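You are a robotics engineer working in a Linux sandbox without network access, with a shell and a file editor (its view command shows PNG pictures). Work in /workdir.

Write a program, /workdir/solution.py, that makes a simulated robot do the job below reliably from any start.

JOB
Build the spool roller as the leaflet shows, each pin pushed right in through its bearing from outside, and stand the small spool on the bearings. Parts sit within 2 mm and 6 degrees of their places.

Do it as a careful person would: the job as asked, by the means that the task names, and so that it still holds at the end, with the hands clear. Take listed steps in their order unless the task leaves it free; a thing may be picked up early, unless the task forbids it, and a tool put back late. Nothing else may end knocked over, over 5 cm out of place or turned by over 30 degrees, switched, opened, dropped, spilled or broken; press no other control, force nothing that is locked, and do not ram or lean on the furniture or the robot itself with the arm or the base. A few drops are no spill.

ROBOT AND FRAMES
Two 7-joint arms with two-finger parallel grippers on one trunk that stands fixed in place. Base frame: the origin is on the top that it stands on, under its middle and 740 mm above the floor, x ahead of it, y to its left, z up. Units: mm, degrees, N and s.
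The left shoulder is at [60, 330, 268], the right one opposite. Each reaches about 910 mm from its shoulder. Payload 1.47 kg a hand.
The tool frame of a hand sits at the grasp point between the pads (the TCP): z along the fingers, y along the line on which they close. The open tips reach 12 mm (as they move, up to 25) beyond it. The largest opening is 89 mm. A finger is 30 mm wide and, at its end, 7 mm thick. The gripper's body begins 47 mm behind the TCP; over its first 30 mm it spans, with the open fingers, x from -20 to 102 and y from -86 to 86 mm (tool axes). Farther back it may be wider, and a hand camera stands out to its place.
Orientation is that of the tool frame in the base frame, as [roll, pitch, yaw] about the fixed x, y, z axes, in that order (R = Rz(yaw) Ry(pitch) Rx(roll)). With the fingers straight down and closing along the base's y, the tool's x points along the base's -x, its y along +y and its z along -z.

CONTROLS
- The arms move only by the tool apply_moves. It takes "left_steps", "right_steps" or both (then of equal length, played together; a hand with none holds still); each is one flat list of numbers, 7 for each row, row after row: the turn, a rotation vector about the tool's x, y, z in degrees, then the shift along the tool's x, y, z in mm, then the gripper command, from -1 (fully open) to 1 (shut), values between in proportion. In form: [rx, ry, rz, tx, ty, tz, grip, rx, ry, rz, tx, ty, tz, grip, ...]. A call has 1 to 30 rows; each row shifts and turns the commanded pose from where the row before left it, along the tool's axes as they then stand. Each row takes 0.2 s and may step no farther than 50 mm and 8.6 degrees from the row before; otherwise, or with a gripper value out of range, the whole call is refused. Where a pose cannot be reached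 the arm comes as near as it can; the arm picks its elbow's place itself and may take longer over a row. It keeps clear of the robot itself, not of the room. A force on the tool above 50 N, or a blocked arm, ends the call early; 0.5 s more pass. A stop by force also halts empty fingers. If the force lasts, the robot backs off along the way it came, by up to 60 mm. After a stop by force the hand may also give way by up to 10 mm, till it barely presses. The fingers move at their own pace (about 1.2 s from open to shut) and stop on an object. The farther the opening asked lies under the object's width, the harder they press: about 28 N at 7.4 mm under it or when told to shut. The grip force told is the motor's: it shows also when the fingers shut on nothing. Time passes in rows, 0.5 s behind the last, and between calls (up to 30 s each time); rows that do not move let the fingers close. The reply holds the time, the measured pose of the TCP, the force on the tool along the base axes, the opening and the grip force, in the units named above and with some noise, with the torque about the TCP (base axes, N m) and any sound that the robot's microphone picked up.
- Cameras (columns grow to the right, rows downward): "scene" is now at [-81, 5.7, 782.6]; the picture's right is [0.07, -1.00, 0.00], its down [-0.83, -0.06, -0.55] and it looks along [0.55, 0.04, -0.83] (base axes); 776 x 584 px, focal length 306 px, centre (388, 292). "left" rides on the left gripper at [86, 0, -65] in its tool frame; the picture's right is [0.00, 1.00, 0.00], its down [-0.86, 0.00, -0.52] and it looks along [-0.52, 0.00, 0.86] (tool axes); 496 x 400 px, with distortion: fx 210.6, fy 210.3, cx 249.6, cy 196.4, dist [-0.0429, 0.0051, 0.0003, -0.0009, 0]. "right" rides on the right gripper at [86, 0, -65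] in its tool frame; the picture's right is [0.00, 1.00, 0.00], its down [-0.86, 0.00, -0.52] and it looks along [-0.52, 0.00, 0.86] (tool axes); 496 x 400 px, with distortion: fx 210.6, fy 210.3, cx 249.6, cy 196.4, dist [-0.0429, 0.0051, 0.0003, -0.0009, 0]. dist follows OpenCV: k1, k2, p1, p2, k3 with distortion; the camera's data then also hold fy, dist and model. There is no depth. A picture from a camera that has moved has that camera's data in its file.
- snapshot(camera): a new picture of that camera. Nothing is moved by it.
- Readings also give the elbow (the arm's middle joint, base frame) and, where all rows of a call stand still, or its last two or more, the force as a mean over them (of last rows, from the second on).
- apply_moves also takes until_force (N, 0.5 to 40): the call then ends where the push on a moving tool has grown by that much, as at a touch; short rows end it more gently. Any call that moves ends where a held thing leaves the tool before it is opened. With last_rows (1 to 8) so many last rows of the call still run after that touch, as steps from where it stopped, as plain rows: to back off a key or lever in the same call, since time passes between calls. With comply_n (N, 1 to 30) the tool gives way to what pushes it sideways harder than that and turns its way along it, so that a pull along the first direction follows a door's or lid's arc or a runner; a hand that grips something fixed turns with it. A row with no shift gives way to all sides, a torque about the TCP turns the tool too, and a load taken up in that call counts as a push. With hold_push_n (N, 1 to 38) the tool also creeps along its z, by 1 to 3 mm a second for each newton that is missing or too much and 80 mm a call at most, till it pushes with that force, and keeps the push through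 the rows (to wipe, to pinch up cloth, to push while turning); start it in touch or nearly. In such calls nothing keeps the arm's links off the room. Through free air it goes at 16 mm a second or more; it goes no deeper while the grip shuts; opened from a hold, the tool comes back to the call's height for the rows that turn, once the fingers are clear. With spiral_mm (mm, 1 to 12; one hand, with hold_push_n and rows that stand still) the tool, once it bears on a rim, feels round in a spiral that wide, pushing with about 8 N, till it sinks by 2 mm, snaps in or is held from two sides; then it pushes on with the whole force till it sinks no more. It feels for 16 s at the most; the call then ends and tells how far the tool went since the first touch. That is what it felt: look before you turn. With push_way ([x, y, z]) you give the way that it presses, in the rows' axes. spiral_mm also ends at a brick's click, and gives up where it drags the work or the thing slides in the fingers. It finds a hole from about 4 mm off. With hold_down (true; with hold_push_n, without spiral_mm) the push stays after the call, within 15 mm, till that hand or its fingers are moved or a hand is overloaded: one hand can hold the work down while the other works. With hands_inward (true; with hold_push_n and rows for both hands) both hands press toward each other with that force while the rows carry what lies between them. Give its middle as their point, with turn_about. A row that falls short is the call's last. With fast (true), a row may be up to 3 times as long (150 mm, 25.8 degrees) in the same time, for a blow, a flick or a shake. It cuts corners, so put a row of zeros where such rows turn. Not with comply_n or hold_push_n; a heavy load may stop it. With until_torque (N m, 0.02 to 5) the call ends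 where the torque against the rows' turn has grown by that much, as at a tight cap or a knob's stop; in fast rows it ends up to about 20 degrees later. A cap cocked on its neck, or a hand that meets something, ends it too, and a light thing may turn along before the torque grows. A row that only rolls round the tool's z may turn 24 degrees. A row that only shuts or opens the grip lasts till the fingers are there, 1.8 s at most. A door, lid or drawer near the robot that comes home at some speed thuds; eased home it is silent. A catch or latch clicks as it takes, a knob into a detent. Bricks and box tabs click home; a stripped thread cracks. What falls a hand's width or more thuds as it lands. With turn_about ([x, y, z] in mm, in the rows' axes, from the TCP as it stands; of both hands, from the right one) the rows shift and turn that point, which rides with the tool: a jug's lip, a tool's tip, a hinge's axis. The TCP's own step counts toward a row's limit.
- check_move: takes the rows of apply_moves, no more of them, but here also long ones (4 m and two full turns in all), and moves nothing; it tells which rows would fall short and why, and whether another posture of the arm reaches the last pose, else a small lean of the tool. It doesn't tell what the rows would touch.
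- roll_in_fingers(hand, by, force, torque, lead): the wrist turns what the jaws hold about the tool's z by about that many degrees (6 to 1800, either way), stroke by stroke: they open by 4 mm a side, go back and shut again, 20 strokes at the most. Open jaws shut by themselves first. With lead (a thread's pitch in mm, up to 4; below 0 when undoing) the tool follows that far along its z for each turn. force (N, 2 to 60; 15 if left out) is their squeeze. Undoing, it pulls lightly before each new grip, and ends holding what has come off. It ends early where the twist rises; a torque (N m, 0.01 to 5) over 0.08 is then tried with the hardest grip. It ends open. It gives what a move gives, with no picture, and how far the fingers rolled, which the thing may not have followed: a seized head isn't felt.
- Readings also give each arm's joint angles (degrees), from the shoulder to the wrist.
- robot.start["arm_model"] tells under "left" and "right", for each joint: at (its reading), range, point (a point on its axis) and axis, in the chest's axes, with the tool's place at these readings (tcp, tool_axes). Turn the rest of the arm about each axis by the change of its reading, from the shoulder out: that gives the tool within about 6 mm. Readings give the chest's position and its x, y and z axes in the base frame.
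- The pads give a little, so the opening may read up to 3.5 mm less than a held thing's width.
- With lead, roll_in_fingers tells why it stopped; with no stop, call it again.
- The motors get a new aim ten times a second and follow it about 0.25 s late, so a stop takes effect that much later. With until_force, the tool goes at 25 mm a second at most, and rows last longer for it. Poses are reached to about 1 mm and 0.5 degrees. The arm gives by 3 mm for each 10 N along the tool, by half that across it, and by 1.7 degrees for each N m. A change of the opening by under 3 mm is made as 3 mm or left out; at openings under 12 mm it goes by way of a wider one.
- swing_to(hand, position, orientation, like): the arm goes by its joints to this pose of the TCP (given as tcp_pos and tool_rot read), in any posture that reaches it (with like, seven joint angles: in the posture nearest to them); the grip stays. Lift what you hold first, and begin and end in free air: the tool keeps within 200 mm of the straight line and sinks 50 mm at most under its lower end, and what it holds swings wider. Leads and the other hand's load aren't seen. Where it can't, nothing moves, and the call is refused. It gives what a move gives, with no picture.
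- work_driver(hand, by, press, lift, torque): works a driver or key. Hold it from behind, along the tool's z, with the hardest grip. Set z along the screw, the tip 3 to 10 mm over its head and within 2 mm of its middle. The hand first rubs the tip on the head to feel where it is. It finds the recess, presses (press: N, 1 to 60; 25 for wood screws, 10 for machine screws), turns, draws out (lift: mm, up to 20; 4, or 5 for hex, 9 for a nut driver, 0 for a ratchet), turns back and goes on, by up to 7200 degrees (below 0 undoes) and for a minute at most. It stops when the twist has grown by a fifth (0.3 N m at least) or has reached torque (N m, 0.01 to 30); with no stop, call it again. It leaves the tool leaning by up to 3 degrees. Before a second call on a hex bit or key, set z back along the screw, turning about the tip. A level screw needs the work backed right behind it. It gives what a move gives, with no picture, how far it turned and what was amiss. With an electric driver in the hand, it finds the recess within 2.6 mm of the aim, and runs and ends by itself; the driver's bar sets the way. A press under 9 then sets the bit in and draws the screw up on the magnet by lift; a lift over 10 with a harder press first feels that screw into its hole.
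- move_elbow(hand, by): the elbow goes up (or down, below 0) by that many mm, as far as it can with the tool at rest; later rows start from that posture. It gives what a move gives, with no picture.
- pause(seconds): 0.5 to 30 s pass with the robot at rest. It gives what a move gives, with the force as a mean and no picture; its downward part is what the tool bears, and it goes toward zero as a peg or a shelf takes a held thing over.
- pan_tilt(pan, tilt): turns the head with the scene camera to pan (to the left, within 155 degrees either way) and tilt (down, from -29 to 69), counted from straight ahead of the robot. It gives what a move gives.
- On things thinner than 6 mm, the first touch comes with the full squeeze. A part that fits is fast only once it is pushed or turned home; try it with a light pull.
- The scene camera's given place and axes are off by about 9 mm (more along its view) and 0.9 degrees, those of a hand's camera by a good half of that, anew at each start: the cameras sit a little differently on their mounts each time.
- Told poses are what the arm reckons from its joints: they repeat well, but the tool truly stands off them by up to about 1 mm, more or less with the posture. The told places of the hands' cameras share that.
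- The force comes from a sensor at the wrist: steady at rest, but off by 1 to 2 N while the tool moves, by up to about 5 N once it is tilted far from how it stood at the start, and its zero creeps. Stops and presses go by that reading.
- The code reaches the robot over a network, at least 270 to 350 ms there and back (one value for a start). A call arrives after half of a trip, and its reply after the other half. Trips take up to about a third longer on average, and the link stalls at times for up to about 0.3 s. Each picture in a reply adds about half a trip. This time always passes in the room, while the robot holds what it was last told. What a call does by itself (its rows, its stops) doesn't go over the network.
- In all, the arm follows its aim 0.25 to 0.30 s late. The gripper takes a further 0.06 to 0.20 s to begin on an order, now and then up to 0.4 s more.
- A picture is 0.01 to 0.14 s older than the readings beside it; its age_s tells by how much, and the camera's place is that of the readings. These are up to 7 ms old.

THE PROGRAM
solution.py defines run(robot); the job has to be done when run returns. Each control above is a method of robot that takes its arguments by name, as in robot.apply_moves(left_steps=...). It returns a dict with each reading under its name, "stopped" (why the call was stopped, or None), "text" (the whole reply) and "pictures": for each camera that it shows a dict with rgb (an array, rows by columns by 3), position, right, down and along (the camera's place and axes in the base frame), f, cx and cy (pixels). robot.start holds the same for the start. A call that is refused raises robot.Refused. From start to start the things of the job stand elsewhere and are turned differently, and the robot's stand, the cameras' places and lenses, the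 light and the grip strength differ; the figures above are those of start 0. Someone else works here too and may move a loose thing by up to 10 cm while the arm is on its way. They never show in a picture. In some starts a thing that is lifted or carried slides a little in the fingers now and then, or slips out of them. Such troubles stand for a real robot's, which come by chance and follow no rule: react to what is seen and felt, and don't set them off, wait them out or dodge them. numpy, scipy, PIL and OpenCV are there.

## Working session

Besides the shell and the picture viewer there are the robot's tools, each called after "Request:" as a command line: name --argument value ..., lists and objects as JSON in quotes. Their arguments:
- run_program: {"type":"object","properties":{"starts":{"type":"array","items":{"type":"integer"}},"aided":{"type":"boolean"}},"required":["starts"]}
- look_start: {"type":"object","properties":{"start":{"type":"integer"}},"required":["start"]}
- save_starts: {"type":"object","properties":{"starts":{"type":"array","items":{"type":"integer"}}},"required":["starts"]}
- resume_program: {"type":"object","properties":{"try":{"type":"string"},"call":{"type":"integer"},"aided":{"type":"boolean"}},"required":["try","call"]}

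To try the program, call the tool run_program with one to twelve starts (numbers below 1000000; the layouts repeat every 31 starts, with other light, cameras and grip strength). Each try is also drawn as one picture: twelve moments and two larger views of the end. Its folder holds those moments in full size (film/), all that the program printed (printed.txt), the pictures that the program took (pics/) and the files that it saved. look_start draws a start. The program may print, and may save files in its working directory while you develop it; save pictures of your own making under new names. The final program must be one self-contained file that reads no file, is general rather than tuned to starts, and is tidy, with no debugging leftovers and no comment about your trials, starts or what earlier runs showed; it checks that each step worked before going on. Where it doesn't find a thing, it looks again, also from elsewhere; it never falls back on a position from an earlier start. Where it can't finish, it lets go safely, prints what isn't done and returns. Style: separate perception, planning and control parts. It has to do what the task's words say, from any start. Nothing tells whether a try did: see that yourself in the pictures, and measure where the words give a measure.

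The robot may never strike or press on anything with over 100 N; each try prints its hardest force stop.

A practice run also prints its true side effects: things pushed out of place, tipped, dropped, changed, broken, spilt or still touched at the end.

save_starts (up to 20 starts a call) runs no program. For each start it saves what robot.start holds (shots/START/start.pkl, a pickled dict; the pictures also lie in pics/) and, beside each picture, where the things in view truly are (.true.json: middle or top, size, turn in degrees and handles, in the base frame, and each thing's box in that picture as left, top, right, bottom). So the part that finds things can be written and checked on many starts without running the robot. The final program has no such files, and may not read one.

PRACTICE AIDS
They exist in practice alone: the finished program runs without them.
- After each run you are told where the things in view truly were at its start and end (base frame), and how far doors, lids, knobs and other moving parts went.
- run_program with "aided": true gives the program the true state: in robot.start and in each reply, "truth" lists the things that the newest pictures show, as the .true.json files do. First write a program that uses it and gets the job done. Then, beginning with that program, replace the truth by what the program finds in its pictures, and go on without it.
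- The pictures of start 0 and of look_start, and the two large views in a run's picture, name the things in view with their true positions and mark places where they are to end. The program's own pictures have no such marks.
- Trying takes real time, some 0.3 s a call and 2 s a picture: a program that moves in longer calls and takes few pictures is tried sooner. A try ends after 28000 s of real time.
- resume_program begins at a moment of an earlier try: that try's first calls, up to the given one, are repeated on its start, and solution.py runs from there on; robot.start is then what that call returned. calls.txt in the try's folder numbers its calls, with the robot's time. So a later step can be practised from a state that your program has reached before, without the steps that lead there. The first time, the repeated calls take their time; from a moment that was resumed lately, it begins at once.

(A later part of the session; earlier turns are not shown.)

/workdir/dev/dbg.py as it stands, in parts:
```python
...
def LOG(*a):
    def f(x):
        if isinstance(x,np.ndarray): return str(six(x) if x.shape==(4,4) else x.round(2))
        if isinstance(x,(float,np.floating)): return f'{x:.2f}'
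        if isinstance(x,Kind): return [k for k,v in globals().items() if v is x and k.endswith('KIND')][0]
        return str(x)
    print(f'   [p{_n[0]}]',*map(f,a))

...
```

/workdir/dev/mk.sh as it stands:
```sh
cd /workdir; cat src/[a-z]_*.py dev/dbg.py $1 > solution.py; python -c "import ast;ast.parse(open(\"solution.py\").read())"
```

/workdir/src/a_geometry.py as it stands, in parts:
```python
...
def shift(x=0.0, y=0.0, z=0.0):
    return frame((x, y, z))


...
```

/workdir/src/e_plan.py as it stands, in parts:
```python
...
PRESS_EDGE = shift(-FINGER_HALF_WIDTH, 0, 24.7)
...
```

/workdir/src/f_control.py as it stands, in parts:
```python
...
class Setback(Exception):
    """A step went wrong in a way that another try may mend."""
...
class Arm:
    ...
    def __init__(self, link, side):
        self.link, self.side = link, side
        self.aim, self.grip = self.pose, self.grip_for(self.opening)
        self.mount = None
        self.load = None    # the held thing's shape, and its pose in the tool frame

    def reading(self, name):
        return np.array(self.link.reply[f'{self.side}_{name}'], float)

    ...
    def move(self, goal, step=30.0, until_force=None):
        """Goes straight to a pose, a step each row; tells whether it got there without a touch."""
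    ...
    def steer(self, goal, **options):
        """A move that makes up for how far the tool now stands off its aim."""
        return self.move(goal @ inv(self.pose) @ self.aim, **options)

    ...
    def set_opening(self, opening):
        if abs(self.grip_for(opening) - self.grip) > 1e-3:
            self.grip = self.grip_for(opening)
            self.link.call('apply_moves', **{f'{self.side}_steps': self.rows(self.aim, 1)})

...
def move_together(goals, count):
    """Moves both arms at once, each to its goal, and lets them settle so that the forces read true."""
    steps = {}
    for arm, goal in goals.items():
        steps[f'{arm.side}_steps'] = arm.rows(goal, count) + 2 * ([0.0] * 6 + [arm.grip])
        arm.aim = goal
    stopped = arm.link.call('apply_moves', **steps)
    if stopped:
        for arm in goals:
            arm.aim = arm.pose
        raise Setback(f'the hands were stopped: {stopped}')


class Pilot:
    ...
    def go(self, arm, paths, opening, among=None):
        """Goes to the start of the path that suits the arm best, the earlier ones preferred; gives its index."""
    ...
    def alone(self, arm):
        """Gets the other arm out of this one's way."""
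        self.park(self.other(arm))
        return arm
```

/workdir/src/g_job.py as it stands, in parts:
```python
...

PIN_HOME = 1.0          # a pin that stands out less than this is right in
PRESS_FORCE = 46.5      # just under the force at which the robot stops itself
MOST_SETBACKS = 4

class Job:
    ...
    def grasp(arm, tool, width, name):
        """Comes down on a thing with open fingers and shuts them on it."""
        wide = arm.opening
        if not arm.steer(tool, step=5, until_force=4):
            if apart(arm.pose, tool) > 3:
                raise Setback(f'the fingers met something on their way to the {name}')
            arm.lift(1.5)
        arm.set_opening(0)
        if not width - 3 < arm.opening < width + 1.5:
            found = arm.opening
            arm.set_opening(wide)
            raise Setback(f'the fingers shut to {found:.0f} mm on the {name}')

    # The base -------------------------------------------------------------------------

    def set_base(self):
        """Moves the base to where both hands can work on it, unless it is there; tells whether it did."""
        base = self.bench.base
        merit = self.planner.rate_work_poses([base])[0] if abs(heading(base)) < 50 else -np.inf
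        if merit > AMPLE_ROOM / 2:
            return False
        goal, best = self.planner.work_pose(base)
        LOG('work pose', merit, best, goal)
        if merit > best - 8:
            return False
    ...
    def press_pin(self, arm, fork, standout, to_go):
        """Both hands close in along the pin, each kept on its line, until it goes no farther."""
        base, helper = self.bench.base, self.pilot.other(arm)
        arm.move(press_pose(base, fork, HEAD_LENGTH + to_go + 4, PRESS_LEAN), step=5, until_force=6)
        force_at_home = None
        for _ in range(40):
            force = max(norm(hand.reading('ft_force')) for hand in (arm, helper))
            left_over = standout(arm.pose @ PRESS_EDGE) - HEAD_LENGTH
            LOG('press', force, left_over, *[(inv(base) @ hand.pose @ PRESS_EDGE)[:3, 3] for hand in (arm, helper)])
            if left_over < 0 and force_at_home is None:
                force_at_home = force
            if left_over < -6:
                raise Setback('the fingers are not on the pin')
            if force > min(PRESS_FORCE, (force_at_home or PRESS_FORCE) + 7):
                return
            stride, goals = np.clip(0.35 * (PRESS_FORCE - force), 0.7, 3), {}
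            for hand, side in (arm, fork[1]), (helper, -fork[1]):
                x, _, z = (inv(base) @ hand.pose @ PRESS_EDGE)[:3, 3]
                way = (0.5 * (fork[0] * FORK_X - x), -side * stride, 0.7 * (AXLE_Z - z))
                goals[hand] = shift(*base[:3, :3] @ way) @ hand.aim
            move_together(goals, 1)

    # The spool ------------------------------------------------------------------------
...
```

```bash
cd /workdir && sed -n 150,420p runs/027_start21/printed.txt | grep -v "teal in slot\|route\|pocket"; ls runs; ls runs/027_start21 | head -30
```

```text
   [p31] standout (-1, -1) 0.50 0.91 [ -0.19  -0.02   0.01 -10.57   0.22  -0.12]
   [p32] TRAY_KIND 0.97 0.98 [ 444.78 -316.21    0.31    0.11    0.29   91.84]
   [p32] pin 0.86 [ 485.19 -342.9    11.5     0.      0.      1.91]
   [p32] pin 0.84 [ 487.75 -398.35   11.5     0.      0.      1.51]
   [p32] pin 0.80 [ 481.01 -230.8    11.5    -0.     -0.   -173.95]
== fetch_pin [] t 331.5 call 198
   [p33] pin 0.79 [ 484.23 -231.19   11.5     0.      0.    180.  ]
   [p33] pin 0.84 [ 489.66 -399.18   11.5     0.      0.      3.41]
   [p33] pin 0.82 [ 487.9  -342.99   11.5     0.      0.      1.91]
   [p33] pin fit 0.85 [ 488.61 -399.17   11.5     0.      0.      2.25]
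== fit_pin [(1, -1)] t 350.4 call 207
   [p34] BASE_KIND 0.84 0.88 [514.24 -57.76   0.16   0.25  -0.18 -15.99]
   [p35] BASE_KIND 0.76 0.82 [513.42 -56.82   0.01   0.16   0.08 -15.48]
   [p35] held pin 0.76 [ 1.24  0.02  0.22 -0.   -5.19 -0.56]
   [p35] pin in 0 0 10.92 [10.17 -0.35  0.02 -0.1   0.15  0.37] [-0.06 -0.53  0.1 ]
   [p35] press 1.02 16.99 [ 39.96 -63.94  27.21] [42.11 33.03 25.43]
   [p35] press 2.72 11.77 [ 40.07 -61.14  25.76] [41.54 30.62 25.89]
   [p35] press 5.01 10.75 [ 40.46 -60.75  25.33] [40.76 30.   25.75]
   [p35] press 7.81 9.98 [ 40.89 -59.97  25.03] [40.61 30.01 25.77]
   [p35] press 11.68 9.66 [ 40.87 -59.88  24.92] [40.69 29.78 25.7 ]
   [p35] press 15.07 9.54 [ 40.79 -59.79  24.95] [40.79 29.75 25.62]
   [p35] press 18.75 9.15 [ 41.18 -59.44  24.97] [40.86 29.71 25.64]
   [p35] press 19.38 4.78 [ 41.35 -55.77  25.86] [41.52 29.02 25.86]
   [p35] press 22.74 4.61 [ 41.36 -55.65  25.59] [41.57 28.96 25.88]
   [p35] press 26.29 4.45 [ 40.96 -55.57  25.28] [41.54 28.87 25.84]
   [p35] press 29.09 4.42 [ 40.94 -55.42  25.25] [41.54 29.   25.86]
   [p35] press 31.03 1.61 [ 40.94 -52.64  25.41] [41.6  28.97 25.78]
   [p35] press 35.25 1.38 [ 41.09 -52.4   25.3 ] [41.59 28.98 25.85]
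   stop 240 stopped in row 3 (right hand): the force on the tool passed its limit at 50 N (the readings are from after the stop); the commanded pose is now the measured one
Setback: the hands were stopped: stopped in row 3 (right hand): the force on the tool passed its limit at 50 N (the readings are from after the stop); the commanded pose is now the measured one.
== recover [] t 408.3 call 242
== inspect [] t 408.3 call 242
   [p36] BASE_KIND 0.75 0.94 [512.11 -59.23  -0.02  -0.04  -0.1  -16.32]
   [p36] standout (-1, -1) 0.25 0.92 [-0.28 -0.04 -0.   -9.63  0.21 -0.14]
   [p36] standout (1, -1) -0.25 0.75 [-0.15  0.07  0.02 -2.58 -0.12 -0.12]
   [p37] TRAY_KIND 0.97 0.98 [ 445.14 -316.28    0.27    0.03    0.36   91.91]
   [p37] pin 0.86 [ 485.98 -343.01   11.5     0.      0.      1.15]
   [p37] pin 0.82 [ 481.23 -231.09   11.5    -0.     -0.   -176.98]
== fetch_pin [] t 422.1 call 250
   [p37] mount 0.64 [ 2.62  0.05 -6.33 -0.5   0.01  0.14]
   [p38] mount 0.95 [ 1.06 -0.57 -4.92  0.13  0.08  0.08]
   [p39] pin 0.80 [ 486.62 -342.84   11.5     0.      0.     -2.28]
   [p39] pin 0.87 [ 481.57 -231.42   11.5    -0.     -0.   -179.25]
   [p39] pin fit 0.82 [ 482.69 -231.61   11.5    -0.     -0.   -177.94]
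== fit_pin [(-1, 1)] t 438.2 call 260
   [p40] BASE_KIND 0.81 0.90 [512.67 -60.82  -0.83  -0.13   0.03 -16.54]
   [p41] BASE_KIND 0.93 0.85 [512.61 -60.78  -0.35  -0.13  -0.06 -16.25]
   [p41] held pin 0.80 [ 2.31 -0.04 -0.71  0.   -4.    0.07]
   [p41] pin in 0 0 11.50 [11.63  0.16 -0.03 -0.12  0.02  0.09] [-0.25  0.86  0.5 ]
   [p41] press 0.95 16.08 [-39.72  63.59  26.57] [-40.56 -46.78  25.18]
   [p41] press 1.45 11.57 [-39.85  61.92  25.33] [-40.67 -43.93  25.95]
   [p41] press 5.79 10.70 [-39.56  61.48  25.51] [-40.05 -43.5   25.17]
   [p41] press 9.85 10.23 [-38.97  61.59  25.94] [-39.26 -42.93  25.39]
   [p41] press 14.52 9.99 [-39.07  61.51  26.07] [-39.27 -42.77  25.45]
   [p41] press 18.53 9.61 [-38.64  61.79  24.7 ] [-39.11 -42.1   25.13]
   [p41] press 19.70 5.57 [-38.72  59.71  26.16] [-39.89 -40.14  25.34]
   [p41] press 24.69 5.11 [-38.48  59.49  26.18] [-39.75 -39.89  25.32]
   [p41] press 27.01 2.99 [-38.76  58.82  25.95] [-39.3  -38.45  25.38]
   [p41] press 31.72 2.81 [-38.66  58.79  25.78] [-39.27 -38.3   25.3 ]
   [p41] press 36.16 2.82 [-38.59  58.96  25.4 ] [-39.15 -38.14  25.22]
   [p41] press 40.66 2.35 [-38.57  59.27  25.3 ] [-38.74 -37.36  25.34]
   [p41] press 41.07 2.12 [-38.92  59.29  25.26] [-38.61 -37.12  25.27]
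   stop 292 stopped in row 2 (right hand): the force on the tool passed its limit at 50 N (the readings are from after the stop); the commanded pose is now the measured one
Setback: the hands were stopped: stopped in row 2 (right hand): the force on the tool passed its limit at 50 N (the readings are from after the stop); the commanded pose is now the measured one.
== recover [] t 494.3 call 294
== inspect [] t 494.3 call 294
   [p42] BASE_KIND 0.78 0.94 [515.69 -49.92  -0.18   0.02   0.02 -16.92]
   [p42] standout (-1, -1) 0.75 0.93 [-0.17  0.06  0.08 -8.79  0.26 -0.17]
   [p42] standout (-1, 1) 0.00 0.98 [-0.17  0.03 -0.    4.93  0.52  0.79]
   [p42] standout (1, -1) 1.00 0.71 [-1.   -0.11  0.04 -9.58  0.08  0.38]
== press_again [(1, -1)] t 500.9 call 298
   [p43] BASE_KIND 0.81 0.84 [516.9  -49.29   0.43   0.36  -0.06 -16.94]
   [p43] press 0.75 5.24 [ 40.04 -52.35  25.67] [39.65 32.89 25.41]
   [p43] press 1.63 -0.53 [ 40.09 -49.09  25.65] [40.22 30.38 26.39]
   [p43] press 5.15 -1.04 [ 40.31 -49.14  25.64] [41.11 29.82 26.45]
   [p43] press 9.78 -1.48 [ 40.36 -48.89  25.57] [41.11 29.63 26.42]
== inspect [] t 529.4 call 313
   [p44] BASE_KIND 0.74 0.94 [515.85 -51.03  -0.1    0.01  -0.02 -17.47]
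   [p44] standout (-1, -1) 0.25 0.91 [-0.16  0.05  0.04 -8.99  0.12 -0.17]
   [p44] standout (-1, 1) 0.25 0.88 [-0.36 -0.02  0.07  5.97  0.07  0.09]
   [p44] standout (1, -1) 0.25 0.83 [ -0.36  -0.14  -0.   -11.41  -0.13   0.27]
   [p45] TRAY_KIND 0.97 0.98 [ 444.86 -316.25    0.4     0.05    0.32   91.95]
   [p45] pin 0.84 [ 484.94 -342.64   11.5     0.      0.      1.91]
== move_base [(180, -180)] t 540.4 call 320
   [p46] BASE_KIND 0.74 0.94 [515.6  -50.97   0.07   0.1    0.16 -17.46]
== inspect [] t 568.4 call 335
   [p47] BASE_KIND 0.74 0.92 [516.03 -50.37   0.59   0.02  -0.18 162.15]
   [p47] standout (-1, 1) -0.50 0.77 [ 0.09 -0.05 -0.06 -7.98 -0.28  0.21]
   [p47] standout (1, -1) -0.25 0.93 [-0.33  0.05 -0.02  7.94 -0.08  0.04]
   [p47] standout (1, 1) -1.00 0.73 [ 1.33 -0.25 -0.19 -8.09  0.01 -0.05]
   [p48] TRAY_KIND 0.98 0.97 [ 445.1  -316.35    0.4     0.11    0.21   91.91]
   [p48] pin 0.85 [ 486.43 -342.76   11.5     0.      0.      1.91]
== fetch_pin [] t 578.2 call 342
   [p49] pin 0.87 [ 487.79 -343.05   11.5     0.      0.      1.15]
   [p49] pin fit 0.89 [ 486.65 -343.02   11.5     0.      0.      2.09]
== fit_pin [(-1, -1)] t 597.9 call 352
   [p50] BASE_KIND 0.81 0.86 [515.87 -49.     0.36   0.31  -0.19 -17.67]
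   [p51] BASE_KIND 0.81 0.82 [515.69 -49.28   0.53   0.11  -0.25 -17.79]
   [p51] held pin 0.73 [ 1.71  0.19 -0.41  0.   -4.78 -0.61]
   [p51] pin in 0 0 10.93 [ 8.76  0.46  0.26 -0.03  0.15  0.32] [-0.38 -0.12  0.  ]
   [p51] press 1.02 18.61 [-40.25 -63.8   26.09] [-39.94  48.81  26.25]
   [p51] press 2.64 13.56 [-40.13 -61.59  26.05] [-39.75  45.96  26.41]
   [p51] press 5.90 10.78 [-39.7  -59.71  25.81] [-39.57  45.08  26.41]
   [p51] press 9.52 10.51 [-39.54 -59.56  25.6 ] [-39.47  44.95  26.33]
   [p51] press 12.40 9.99 [-39.74 -59.13  23.85] [-39.49  44.85  26.29]
   [p51] press 13.30 5.35 [-40.01 -55.93  25.38] [-38.69  43.42  26.15]
   [p51] press 16.75 4.42 [-39.21 -55.12  25.01] [-38.6   43.29  26.13]
   [p51] press 19.13 3.06 [-39.57 -53.86  25.33] [-38.63  43.2   26.1 ]
   [p51] press 23.64 2.98 [-39.41 -53.78  25.46] [-38.65  43.2   26.06]
   [p51] press 25.13 -1.95 [-39.31 -51.06  26.42] [-38.96  40.99  26.12]
   [p51] press 28.73 -1.94 [-39.32 -51.09  26.28] [-38.89  40.96  26.04]
   [p51] press 34.99 -2.09 [-39.18 -51.01  26.11] [-38.79  40.9   26.  ]
== inspect [] t 655.6 call 387
   [p52] BASE_KIND 0.77 0.93 [513.41 -53.21  -0.18  -0.03  -0.01 -17.08]
   [p52] standout (-1, -1) 0.75 0.83 [-0.14 -0.02 -0.03  3.76 -0.16 -0.01]
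   [p52] standout (-1, 1) 0.00 0.82 [ 0.04  0.06  0.06 -9.84  0.02  0.82]
   [p52] standout (1, -1) 0.25 0.83 [-0.57 -0.12  0.02  9.37  0.14  0.16]
   [p52] standout (1, 1) 0.00 0.88 [-0.04  0.3   0.18 -7.96 -0.38 -0.13]
== stand_spool [] t 662.2 call 391
== fetch_spool [] t 662.2 call 391
   [p53] SPOOL_KIND 0.71 0.84 [463.13 243.76  74.28  -0.17  -0.25 111.55]
   [p54] BASE_KIND 0.76 0.93 [513.46 -54.48  -0.88  -0.01   0.01 -17.25]
   [p54] held spool 0.79 [ 0.25  0.59  1.4   0.21 -0.   -0.1 ]
   [p54] spool down [ 0.11 -0.53 -0.93  0.01  0.    0.05] [ 0.2  0.7 -1.4]
   [p55] BASE_KIND 0.79 0.94 [513.04 -54.88  -1.51  -0.33   0.   -17.14]
   [p55] spool 0.96 0.93 [0.28 0.31 0.71 0.28 0.05 0.42]
002_start1
004_start2
005_start21
006_start21
007_start21
008_start21
009_start21
010_start21
011_start21
013_start21
014_start21
015_start21
016_start21
017_start21
018_start21
019_start21
020_start21
021_start21
022_start21
023_start21
024_start21
025_start1
026_start21
027_start21
calls.txt
film
film.png
p001.pkl
p002.pkl
p003.pkl
p004.pkl
p005.pkl
p006.pkl
p007.pkl
p008.pkl
p009.pkl
p010.pkl
p011.pkl
p012.pkl
p013.pkl
p014.pkl
p015.pkl
p016.pkl
p017.pkl
p018.pkl
p019.pkl
p020.pkl
p021.pkl
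p022.pkl
p023.pkl
p024.pkl
p025.pkl
p026.pkl
p027.pkl
```

```bash
cd /workdir && python - <<'EOF'
import re
p='src/f_control.py';s=open(p).read()
s=s.replace('''    """Moves both arms at once, each to its goal, and lets them settle so that the forces read true."""''','''    """Moves both arms at once and lets them settle so that the forces read true; tells whether they got there."""''')
s=s.replace('''            arm.aim = arm.pose
        raise Setback(f'the hands were stopped: {stopped}')
''','''            arm.aim = arm.pose
    return not stopped
''')
s=s.replace('''        self.load = None    # the held thing's shape, and its pose in the tool frame
''','''        self.load = None      # the held thing's shape, and its pose in the tool frame
        self.taken_at = None  # the tool's pose where it last took a thing
''')
open(p,'w').write(s)
p='src/g_job.py';s=open(p).read()
s=s.replace('''            raise Setback(f'the fingers shut to {found:.0f} mm on the {name}')
''','''            raise Setback(f'the fingers shut to {found:.0f} mm on the {name}')
        arm.taken_at = arm.pose

    def put_down(self, arm):
        """Puts the held thing back where it was taken."""
        above = shift(z=60) @ arm.taken_at
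        self.pilot.go(self.pilot.alone(arm), [[above, arm.taken_at]], arm.opening)
        arm.move(shift(z=20) @ arm.taken_at, step=8, until_force=3)
        arm.steer(shift(z=0.5) @ arm.taken_at, step=2.5, until_force=3)
        arm.set_opening(arm.opening + 12)
        arm.load = None
        arm.move(above, step=15)
''')
s=s.replace('''            if left_over < 0 and force_at_home is None:''','''            if left_over < -0.5 and force_at_home is None and to_go > 5:''')
s=s.replace("(force_at_home or PRESS_FORCE) + 7)","(force_at_home or PRESS_FORCE) + 9)")
s=s.replace("np.clip(0.35 * (PRESS_FORCE - force), 0.7, 3)","np.clip(0.15 * (PRESS_FORCE - force), 1, 3)")
s=s.replace('''            move_together(goals, 1)
''','''            if not move_together(goals, 1):
                return
''')
s=s.replace("LOG('press', force, left_over, *[(inv(base) @ hand.pose @ PRESS_EDGE)[:3, 3] for hand in (arm, helper)])","LOG('press', force, left_over, *[(inv(base) @ hand.pose @ PRESS_EDGE)[:3, 3].round(1) for hand in (arm, helper)], *[(base[:3, :3].T @ hand.reading('ft_force')).round() for hand in (arm, helper)])")
s=s.replace("MOST_SETBACKS = 4","MOST_SETBACKS = 6")
s=s.replace("PIN_HOME = 1.0 ","PIN_HOME = 1.2 ")
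open(p,'w').write(s)
EOF
sh dev/mk.sh
```

```text
(no output)
```

Request:
run_program --starts '[0,1,2,3]'

```text
start 0: the program ran to its end; ended at 668 s after 402 calls; force stops 0; side effects: none; picture: runs/028_start0/film.png
truly, at the start (base frame, mm): roller base middle [445.0, 103.0, 22.0], turned 48.0 degrees; skate bearing middle [144.0, -148.0, 21.0], turned 51.0 degrees; axle pin middle [217.0, -208.0, 11.0], turned 51.0 degrees; skate bearing middle [179.0, -104.0, 21.0], turned 51.0 degrees; axle pin middle [253.0, -164.0, 11.0], turned 51.0 degrees; skate bearing middle [214.0, -61.0, 21.0], turned 51.0 degrees; axle pin middle [280.0, -114.0, 11.0], turned 51.0 degrees; skate bearing middle [250.0, -17.0, 21.0], turned 51.0 degrees; axle pin middle [316.0, -71.0, 11.0], turned 51.0 degrees; small spool middle [659.0, 259.0, 76.0], turned 21.0 degrees; leaflet middle [223.0, 274.0, 133.0], turned 51.0 degrees; roller parts tray middle [235.0, -114.0, 9.0], turned 51.0 degrees
truly, at the end (base frame, mm): roller base middle [442.0, 98.0, 22.0], turned 0.0 degrees; skate bearing middle [482.0, 77.0, 26.0], turned 180.0 degrees; axle pin middle [402.0, 69.0, 26.0], turned 0.0 degrees; skate bearing middle [402.0, 77.0, 26.0], turned 0.0 degrees; axle pin middle [482.0, 70.0, 26.0], turned 0.0 degrees; small spool middle [442.0, 97.0, 96.0], turned 0.0 degrees; small spool tray middle [657.0, 259.0, 8.0], turned 21.0 degrees; leaflet middle [223.0, 274.0, 133.0], turned 51.0 degrees
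 [p45] press 41.10 2.17 [39.5 54.7 25.7] [ 42.1 -42.3  26.3] [-2. 34.  3.] [  4. -39.  13.]
   [p45] press 41.28 -1.88 [40.2 52.6 26.2] [ 40.9 -40.4  26.2] [-2. 32.  1.] [  3. -38.  15.]
   [p45] press 44.07 -2.04 [40.2 52.6 26.2] [ 40.8 -40.2  26.1] [-2. 33.  2.] [  2. -41.  16.]
   [p45] press 45.88 -2.01 [40.2 52.7 26.2] [ 40.8 -40.1  26. ] [-2. 34.  3.] [  2. -43.  16.]
   [p45] press 45.04 -1.97 [40.2 52.7 26.2] [ 40.8 -40.1  26. ] [-3. 36.  3.] [  3. -42.  16.]
   [p45] press 46.71 -1.93 [40.2 52.9 26.1] [ 40.8 -40.   26.1] [-3. 38.  3.] [  2. -44.  16.]
== inspect [] t 613.6 call 372
   [p45] route left [540. 460. 340. 180.   0.   0.] [ 51.4   11.08 -73.51  93.89  10.71  83.04 -23.12] [0 0]
   [p45] route right [413.4   92.04 115.   180.    -1.02  -0.  ] [ 49.99  22.45   0.02 106.87  -0.01  50.68  50.68] [0 0]
   [p46] BASE_KIND 0.81 0.92 [442.82  97.83   0.41   0.21  -0.36  -0.27]
   [p46] teal in slot (-1, -1) 0.00
   [p46] teal in slot (-1, 1) 0.00
   [p46] teal in slot (1, -1) 0.00
   [p46] teal in slot (1, 1) 0.00
   [p46] standout (-1, -1) 0.50 0.86 [-0.22 -0.17 -0.11  9.91  0.03 -0.45]
   [p46] standout (-1, 1) 1.00 0.66 [-0.65  0.1  -0.03  6.21  0.18  0.22]
   [p46] standout (1, -1) -0.25 0.97 [-0.21  0.01 -0.07  7.35  0.26 -0.24]
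   [p46] standout (1, 1) 0.25 0.76 [-0.05 -0.23 -0.01  7.75 -0.33  0.25]
== stand_spool [] t 620.3 call 376
== fetch_spool [] t 620.3 call 376
   [p46] route right [ 440. -380.  340.  180.    0.    0.] [ -7.5  -18.4   -0.03 117.2   -0.01  81.19  -7.52] [0 0]
   [p46] route left [646.47 254.42 222.5  177.27  31.26   0.  ] [ 30.99  26.93 -30.41  85.71  14.02  71.16  18.76] [0 0]
   [p47] SPOOL_KIND 0.74 0.90 [658.7  258.96  75.01  -0.13  -0.01  21.41]
   [p47] route left [658.67 259.06 222.   176.75  33.4    0.02] [ 44.43  37.38 -53.96  81.05  30.42  76.75  10.65] [0 0]
   [p48] SPOOL_KIND 0.72 0.89 [658.57 258.72  74.78  -0.09  -0.    21.35]
   [p48] route left [ 441.18   -2.87  188.47 -179.79    0.42   -0.56] [ 40.91   9.02   0.4  112.68  -0.54  58.16  41.32] [40 40]
   [p49] BASE_KIND 0.79 0.94 [441.9   98.31  -0.37   0.05   0.02  -0.  ]
   [p49] held spool 0.81 [ 0.56 -0.16  1.64  0.04  0.   -0.07]
   [p49] spool down [-0.13  0.09 -0.86 -0.15  0.22  0.3 ] [-0.2  0.2 -2.9]
   [p50] BASE_KIND 0.75 0.94 [441.8   98.2   -0.36   0.26   0.06  -0.22]
   [p50] spool 0.36 0.91 [ 0.04  0.07 -0.14 -0.27 -0.04  0.44]
   [p50] route left [540. 460. 340. 180.   0.   0.] [ 51.4   11.08 -73.51  93.89  10.71  83.04 -23.12] [0 0]

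start 1: the program ran to its end; ended at 348 s after 174 calls; force stops 0; side effects: none; picture: runs/028_start1/film.png
truly, at the start (base frame, mm): roller base middle [468.0, 77.0, 22.0], turned 19.0 degrees; skate bearing middle [139.0, -165.0, 21.0], turned 45.0 degrees; axle pin middle [206.0, -233.0, 11.0], turned 45.0 degrees; skate bearing middle [178.0, -126.0, 21.0], turned 45.0 degrees; axle pin middle [245.0, -193.0, 11.0], turned 45.0 degrees; skate bearing middle [218.0, -86.0, 21.0], turned 45.0 degrees; axle pin middle [278.0, -146.0, 11.0], turned 45.0 degrees; skate bearing middle [257.0, -47.0, 21.0], turned 45.0 degrees; axle pin middle [317.0, -107.0, 11.0], turned 45.0 degrees; small spool middle [632.0, 303.0, 76.0], turned 53.0 degrees; leaflet middle [234.0, 261.0, 133.0], turned 43.0 degrees; roller parts tray middle [233.0, -141.0, 9.0], turned 45.0 degrees
truly, at the end (base frame, mm): roller base middle [468.0, 77.0, 22.0], turned 19.0 degrees; skate bearing middle [139.0, -166.0, 21.0], turned 45.0 degrees; axle pin middle [206.0, -233.0, 11.0], turned 45.0 degrees; skate bearing middle [513.0, 71.0, 25.0], turned -161.0 degrees; axle pin middle [245.0, -193.0, 11.0], turned 45.0 degrees; skate bearing middle [423.0, 83.0, 25.0], turned 19.0 degrees; axle pin middle [278.0, -146.0, 11.0], turned 45.0 degrees; skate bearing middle [437.0, 44.0, 25.0], turned 19.0 degrees; axle pin middle [317.0, -107.0, 11.0], turned 45.0 degrees; small spool middle [632.0, 303.0, 76.0], turned 53.0 degrees; roller parts tray middle [233.0, -141.0, 9.0], turned 45.0 degrees; leaflet middle [234.0, 261.0, 133.0], turned 43.0 degrees
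98  -0.01 119.71   0.    44.31 125.74] [  0 220]
Setback: the left hand did not get there: out of reach.
== recover [] t 294.5 call 152
== inspect [] t 294.5 call 152
   [p29] route left [540. 460. 340. 180.   0.   0.] [ 51.56  11.05 -73.71  93.95  10.68  83.03 -23.16] [150   0]
   [p29] route right [440.4   67.79 115.   177.57  29.49   0.  ] [ 46.32  22.42  -0.03 106.9    0.02  50.69  27.42] [0 0]
   [p30] BASE_KIND 0.82 0.96 [468.59  77.07   0.53   0.2   -0.19  18.91]
   [p30] teal in slot (-1, -1) 0.01
   [p30] teal in slot (-1, 1) 0.00
   [p30] teal in slot (1, -1) 0.00
   [p30] teal in slot (1, 1) 1.00
== fit_bearing [(1, 1)] t 305.0 call 157
== fetch_bearing [] t 305.0 call 157
   [p30] route right [ 241.62 -148.78  200.    166.23  -69.06   -0.  ] [ 44.94 -43.51   0.   157.73   0.01  65.78  90.07] [0 0]
   [p31] TRAY_KIND 0.99 0.98 [ 234.76 -142.      0.32   -0.19   -0.15   44.95]
   [p31] pocket 0.57
   [p31] pocket 0.55
   [p31] pocket 0.55
   [p31] pocket 0.27
   [p31] route right [ 440. -380.  340.  180.    0.    0.] [ -7.53 -18.49   0.03 117.28   0.01  81.21  -7.5 ] [0 0]
   [p31] route left [ 139.98 -165.95   97.5   166.33   68.8     0.  ] [ 80.85  16.05  -0.01 119.6    0.    44.34 125.79] [  0 220]
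Setback: the left hand did not get there: out of reach.
== recover [] t 320.8 call 163
== inspect [] t 320.8 call 163
   [p31] route left [540. 460. 340. 180.   0.   0.] [ 51.56  11.05 -73.71  93.95  10.68  83.03 -23.16] [150   0]
   [p31] route right [440.21  67.34 115.   177.55  29.58   0.  ] [ 46.3   22.34  -0.03 107.01   0.02  50.65  27.35] [0 0]
   [p32] BASE_KIND 0.83 0.97 [468.61  77.47   0.65   0.2   -0.3   18.93]
   [p32] teal in slot (-1, -1) 0.05
   [p32] teal in slot (-1, 1) 0.01
   [p32] teal in slot (1, -1) 0.00
   [p32] teal in slot (1, 1) 1.00
== fit_bearing [(1, 1)] t 331.4 call 168
== fetch_bearing [] t 331.4 call 168
   [p32] route right [ 241.82 -149.08  200.    166.27  -68.96   -0.  ] [ 44.86 -43.53   0.   157.74   0.01  65.79  89.92] [0 0]
   [p33] TRAY_KIND 0.99 0.97 [ 234.91 -141.65    0.24   -0.15   -0.15   44.94]
   [p33] pocket 0.57
   [p33] pocket 0.52
   [p33] pocket 0.53
   [p33] pocket 0.27
   [p33] route right [ 440. -380.  340.  180.    0.    0.] [ -7.53 -18.49   0.03 117.28   0.01  81.21  -7.5 ] [0 0]
   [p33] route left [ 140.13 -165.59   97.5   166.34   68.79    0.  ] [ 80.83  16.    -0.01 119.68   0.    44.32 125.76] [  0 220]
Setback: the left hand did not get there: out of reach.
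Not done: too much went wrong.

start 2: the program ran to its end; ended at 599 s after 348 calls; force stops 0; side effects: sr base is still touched; picture: runs/028_start2/film.png
truly, at the start (base frame, mm): roller base middle [499.0, 46.0, 22.0], turned 98.0 degrees; skate bearing middle [424.0, -319.0, 21.0], turned 100.0 degrees; axle pin middle [517.0, -302.0, 11.0], turned 100.0 degrees; skate bearing middle [414.0, -264.0, 21.0], turned 100.0 degrees; axle pin middle [507.0, -247.0, 11.0], turned 100.0 degrees; skate bearing middle [404.0, -209.0, 21.0], turned 100.0 degrees; axle pin middle [487.0, -194.0, 11.0], turned 100.0 degrees; skate bearing middle [394.0, -154.0, 21.0], turned 100.0 degrees; axle pin middle [477.0, -138.0, 11.0], turned 100.0 degrees; small spool middle [452.0, 358.0, 76.0], turned 89.0 degrees; roller parts tray middle [458.0, -227.0, 9.0], turned 100.0 degrees; leaflet middle [203.0, 36.0, 133.0], turned 95.0 degrees; small spool tray middle [452.0, 358.0, 8.0], turned 89.0 degrees
truly, at the end (base frame, mm): roller base middle [500.0, 43.0, 22.0], turned -177.0 degrees; skate bearing middle [539.0, 66.0, 25.0], turned -177.0 degrees; axle pin middle [462.0, 12.0, 26.0], turned -177.0 degrees; skate bearing middle [541.0, 25.0, 25.0], turned -177.0 degrees; axle pin middle [542.0, 17.0, 26.0], turned -177.0 degrees; skate bearing middle [459.0, 62.0, 25.0], turned 3.0 degrees; axle pin middle [487.0, -194.0, 11.0], turned 100.0 degrees; skate bearing middle [462.0, 20.0, 26.0], turned 3.0 degrees; axle pin middle [477.0, -138.0, 11.0], turned 100.0 degrees; small spool middle [452.0, 358.0, 76.0], turned 89.0 degrees; roller parts tray middle [458.0, -227.0, 9.0], turned 100.0 degrees; leaflet middle [203.0, 36.0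, 133.0], turned 95.0 degrees; small spool tray middle [452.0, 358.0, 8.0], turned 89.0 degrees
nspect [] t 556.9 call 323
   [p49] route right [470.27  41.53 115.   179.93   4.95   0.  ] [ 42.17  22.94  -0.   106.08   0.    50.98  39.  ] [40  0]
   [p50] BASE_KIND 0.74 0.94 [500.2   43.28  -0.    -0.07   0.06   3.15]
   [p50] teal in slot (-1, -1) 0.00
   [p50] teal in slot (-1, 1) 0.00
   [p50] teal in slot (1, -1) 0.00
   [p50] teal in slot (1, 1) 0.00
   [p50] route right [ 467.45 -225.66  200.    179.24   16.55    0.  ] [ 14.32  -7.46   0.05 129.92   0.01  57.54   3.8 ] [0 0]
   [p51] TRAY_KIND 0.95 0.97 [ 457.7  -227.73    0.25    0.15    0.18  100.5 ]
   [p51] pin 0.70 [540.6   28.65   7.5    0.     0.    89.05]
   [p51] pin 0.83 [ 480.77 -137.65   11.5    -0.     -0.   -167.54]
   [p51] pin 0.84 [ 490.58 -192.85   11.5    -0.     -0.   -167.94]
   [p51] pin 0.66 [454.03   9.85   7.5    0.     0.   -87.18]
== fetch_pin [] t 567.0 call 330
   [p51] route right [453.2   26.83  91.9  124.11 130.37   0.  ] [ 42.23  21.26  -0.01 112.93   0.    45.81 -50.61] [ 0 40]
   [p52] pin 0.03 [560.73  16.56   7.5    0.     0.   140.  ]
   [p52] pin 0.30 [564.64 -26.76   7.5    0.     0.   -46.41]
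   [p52] pin 0.40 [474.23 -35.89   7.5    0.     0.    11.69]
Setback: the pin is not where it was.
== recover [] t 575.4 call 335
== inspect [] t 577.8 call 336
   [p52] route right [470.25  41.63 115.   179.93   4.94   0.  ] [ 42.18  22.95  -0.   106.07   0.    50.99  39.01] [40  0]
   [p53] BASE_KIND 0.74 0.94 [500.    43.15  -0.22  -0.01   0.07   3.16]
   [p53] teal in slot (-1, -1) 0.00
   [p53] teal in slot (-1, 1) 0.00
   [p53] teal in slot (1, -1) 0.00
   [p53] teal in slot (1, 1) 0.00
   [p53] route right [ 467.53 -225.91  200.    179.24   16.48    0.  ] [ 14.28  -7.46   0.05 129.92   0.01  57.54   3.81] [0 0]
   [p54] TRAY_KIND 0.97 0.97 [ 457.6  -227.58    0.53    0.37    0.12  100.52]
   [p54] pin 0.70 [540.6   28.82   7.5    0.     0.    86.03]
   [p54] pin 0.83 [ 480.08 -137.37   11.5    -0.     -0.   -166.41]
   [p54] pin 0.84 [ 490.83 -192.28   11.5    -0.     -0.   -167.92]
   [p54] pin 0.66 [453.56  22.94   7.5    0.     0.    91.71]
== fetch_pin [] t 588.5 call 343
   [p54] route right [ 454.06    5.95   91.9   129.16 -125.37   -0.  ] [ 40.46  19.15  -0.03 116.12   0.01  44.74 128.7 ] [ 0 40]
   [p55] pin 0.61 [460.11  19.19   7.5    0.     0.   108.29]
   [p55] pin 0.63 [559.67  28.01   7.5    0.     0.    86.79]
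   [p55] pin fit 0.29 [460.44  18.84   7.5    0.     0.   108.51]
Setback: the pin is not where it was.
Not done: too much went wrong.

start 3: the program ran to its end; ended at 675 s after 384 calls; force stops 0; side effects: none; picture: runs/028_start3/film.png
truly, at the start (base frame, mm): roller base middle [446.0, 80.0, 22.0], turned 87.0 degrees; skate bearing middle [398.0, -295.0, 21.0], turned 88.0 degrees; axle pin middle [493.0, -298.0, 11.0], turned 88.0 degrees; skate bearing middle [400.0, -239.0, 21.0], turned 88.0 degrees; axle pin middle [495.0, -243.0, 11.0], turned 88.0 degrees; skate bearing middle [403.0, -183.0, 21.0], turned 88.0 degrees; axle pin middle [488.0, -186.0, 11.0], turned 88.0 degrees; skate bearing middle [405.0, -127.0, 21.0], turned 88.0 degrees; axle pin middle [490.0, -130.0, 11.0], turned 88.0 degrees; small spool middle [483.0, 303.0, 76.0], turned 120.0 degrees; leaflet middle [217.0, 31.0, 133.0], turned 91.0 degrees; small spool tray middle [483.0, 303.0, 8.0], turned 120.0 degrees; roller parts tray middle [451.0, -213.0, 9.0], turned 88.0 degrees
truly, at the end (base frame, mm): roller base middle [444.0, 23.0, 22.0], turned 14.0 degrees; skate bearing middle [478.0, 52.0, 26.0], turned -166.0 degrees; axle pin middle [412.0, -14.0, 26.0], turned -166.0 degrees; skate bearing middle [488.0, 12.0, 26.0], turned -166.0 degrees; axle pin middle [476.0, 60.0, 26.0], turned 14.0 degrees; skate bearing middle [400.0, 33.0, 26.0], turned 14.0 degrees; axle pin middle [490.0, 5.0, 26.0], turned 14.0 degrees; skate bearing middle [410.0, -7.0, 25.0], turned 14.0 degrees; axle pin middle [398.0, 41.0, 26.0], turned -166.0 degrees; small spool middle [444.0, 23.0, 96.0], turned 14.0 degrees; small spool tray middle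 [480.0, 303.0, 8.0], turned 120.0 degrees; roller parts tray middle [451.0, -213.0, 9.0], turned 88.0 degrees
[ -2. -20.   3.]
   [p45] press 26.94 6.02 [40.1 57.2 25. ] [ 41.6 -42.9  25.8] [-1. 27.  1.] [ -1. -24.   3.]
   [p45] press 30.63 5.91 [39.6 57.1 25. ] [ 41.5 -42.9  25.9] [-1. 31.  1.] [ -1. -27.   4.]
   [p45] press 33.40 5.18 [40.3 56.1 25.1] [ 41.6 -43.2  25.9] [-3. 33.  3.] [ -0. -30.   3.]
   [p45] press 32.34 2.44 [40.5 53.9 25.5] [ 41.6 -42.6  25.9] [-1. 32.  1.] [  1. -32.   3.]
   [p45] press 32.80 -1.74 [40.1 51.4 26. ] [ 41.1 -40.9  25.9] [-3. 33.  2.] [  1. -32.   3.]
   [p45] press 35.91 -1.82 [40.1 51.4 26.1] [ 41.1 -40.8  25.8] [-3. 36.  3.] [  1. -34.   3.]
   [p45] press 38.60 -1.80 [40.2 51.4 26. ] [ 41.2 -40.9  25.8] [-4. 38.  4.] [  0. -37.   4.]
   [p45] press 41.86 -1.84 [40.3 51.3 26. ] [ 41.1 -40.9  25.8] [-5. 41.  6.] [  1. -38.   3.]
== inspect [] t 619.2 call 356
   [p45] route left [540. 380. 340. 180.   0.   0.] [-5.99  0.79  0.02 97.63 -0.   81.59 -5.96] [40  0]
   [p45] route right [416.69  10.69 115.   178.76  21.08   0.  ] [ 43.61  12.77   0.06 120.88  -0.03  46.35  30.22] [40  0]
   [p46] BASE_KIND 0.76 0.94 [443.66  22.26   0.01  -0.04   0.06  14.12]
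   [p46] teal in slot (-1, -1) 0.00
   [p46] teal in slot (-1, 1) 0.00
   [p46] teal in slot (1, -1) 0.00
   [p46] teal in slot (1, 1) 0.00
   [p46] standout (-1, -1) 0.25 0.79 [ 0.11 -0.11  0.03  9.85 -0.18 -0.58]
   [p46] standout (-1, 1) 1.00 0.94 [-0.39 -0.05  0.07  9.06  0.14 -0.04]
   [p46] standout (1, -1) 0.00 0.84 [  0.07  -0.03   0.16 -10.96  -0.84   0.32]
   [p46] standout (1, 1) 0.00 0.72 [-0.05 -0.12  0.    7.23 -0.32 -0.26]
== stand_spool [] t 628.9 call 362
== fetch_spool [] t 628.9 call 362
   [p46] route right [ 440. -380.  340.  180.    0.    0.] [ -7.43 -18.45  -0.05 117.24  -0.02  81.21  -7.5 ] [0 0]
   [p46] route left [481.4  298.39 222.5   83.43 159.5    0.  ] [  4.29  -8.45  -0.01 127.11  -0.    61.35 129.05] [0 0]
   [p47] SPOOL_KIND 0.70 0.84 [483.47 302.93  74.7   -0.12  -0.19 120.44]
   [p47] route left [419.44 119.39 188.39 178.6   22.11  -0.09] [ 30.31  -7.35   0.   131.85   0.08  55.53  44.39] [ 0 40]
   [p48] BASE_KIND 0.79 0.94 [444.58  22.32  -0.61   0.12  -0.27  13.84]
   [p48] held spool 0.72 [-0.1   1.2   1.64  0.1  -0.    0.12]
   [p48] spool down [ 0.12 -0.57 -0.81  0.01 -0.08 -0.16] [-0.3 -0.6 -2.4]
   [p49] BASE_KIND 0.77 0.94 [444.55  21.9   -1.13  -0.24  -0.19  13.98]
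   [p49] spool 0.82 0.88 [ 0.   -0.41  0.36  0.42 -0.12 -0.17]
   [p49] route left [540. 380. 340. 180.   0.   0.] [-5.99  0.79  0.02 97.63 -0.   81.59 -5.96] [0 0]
```

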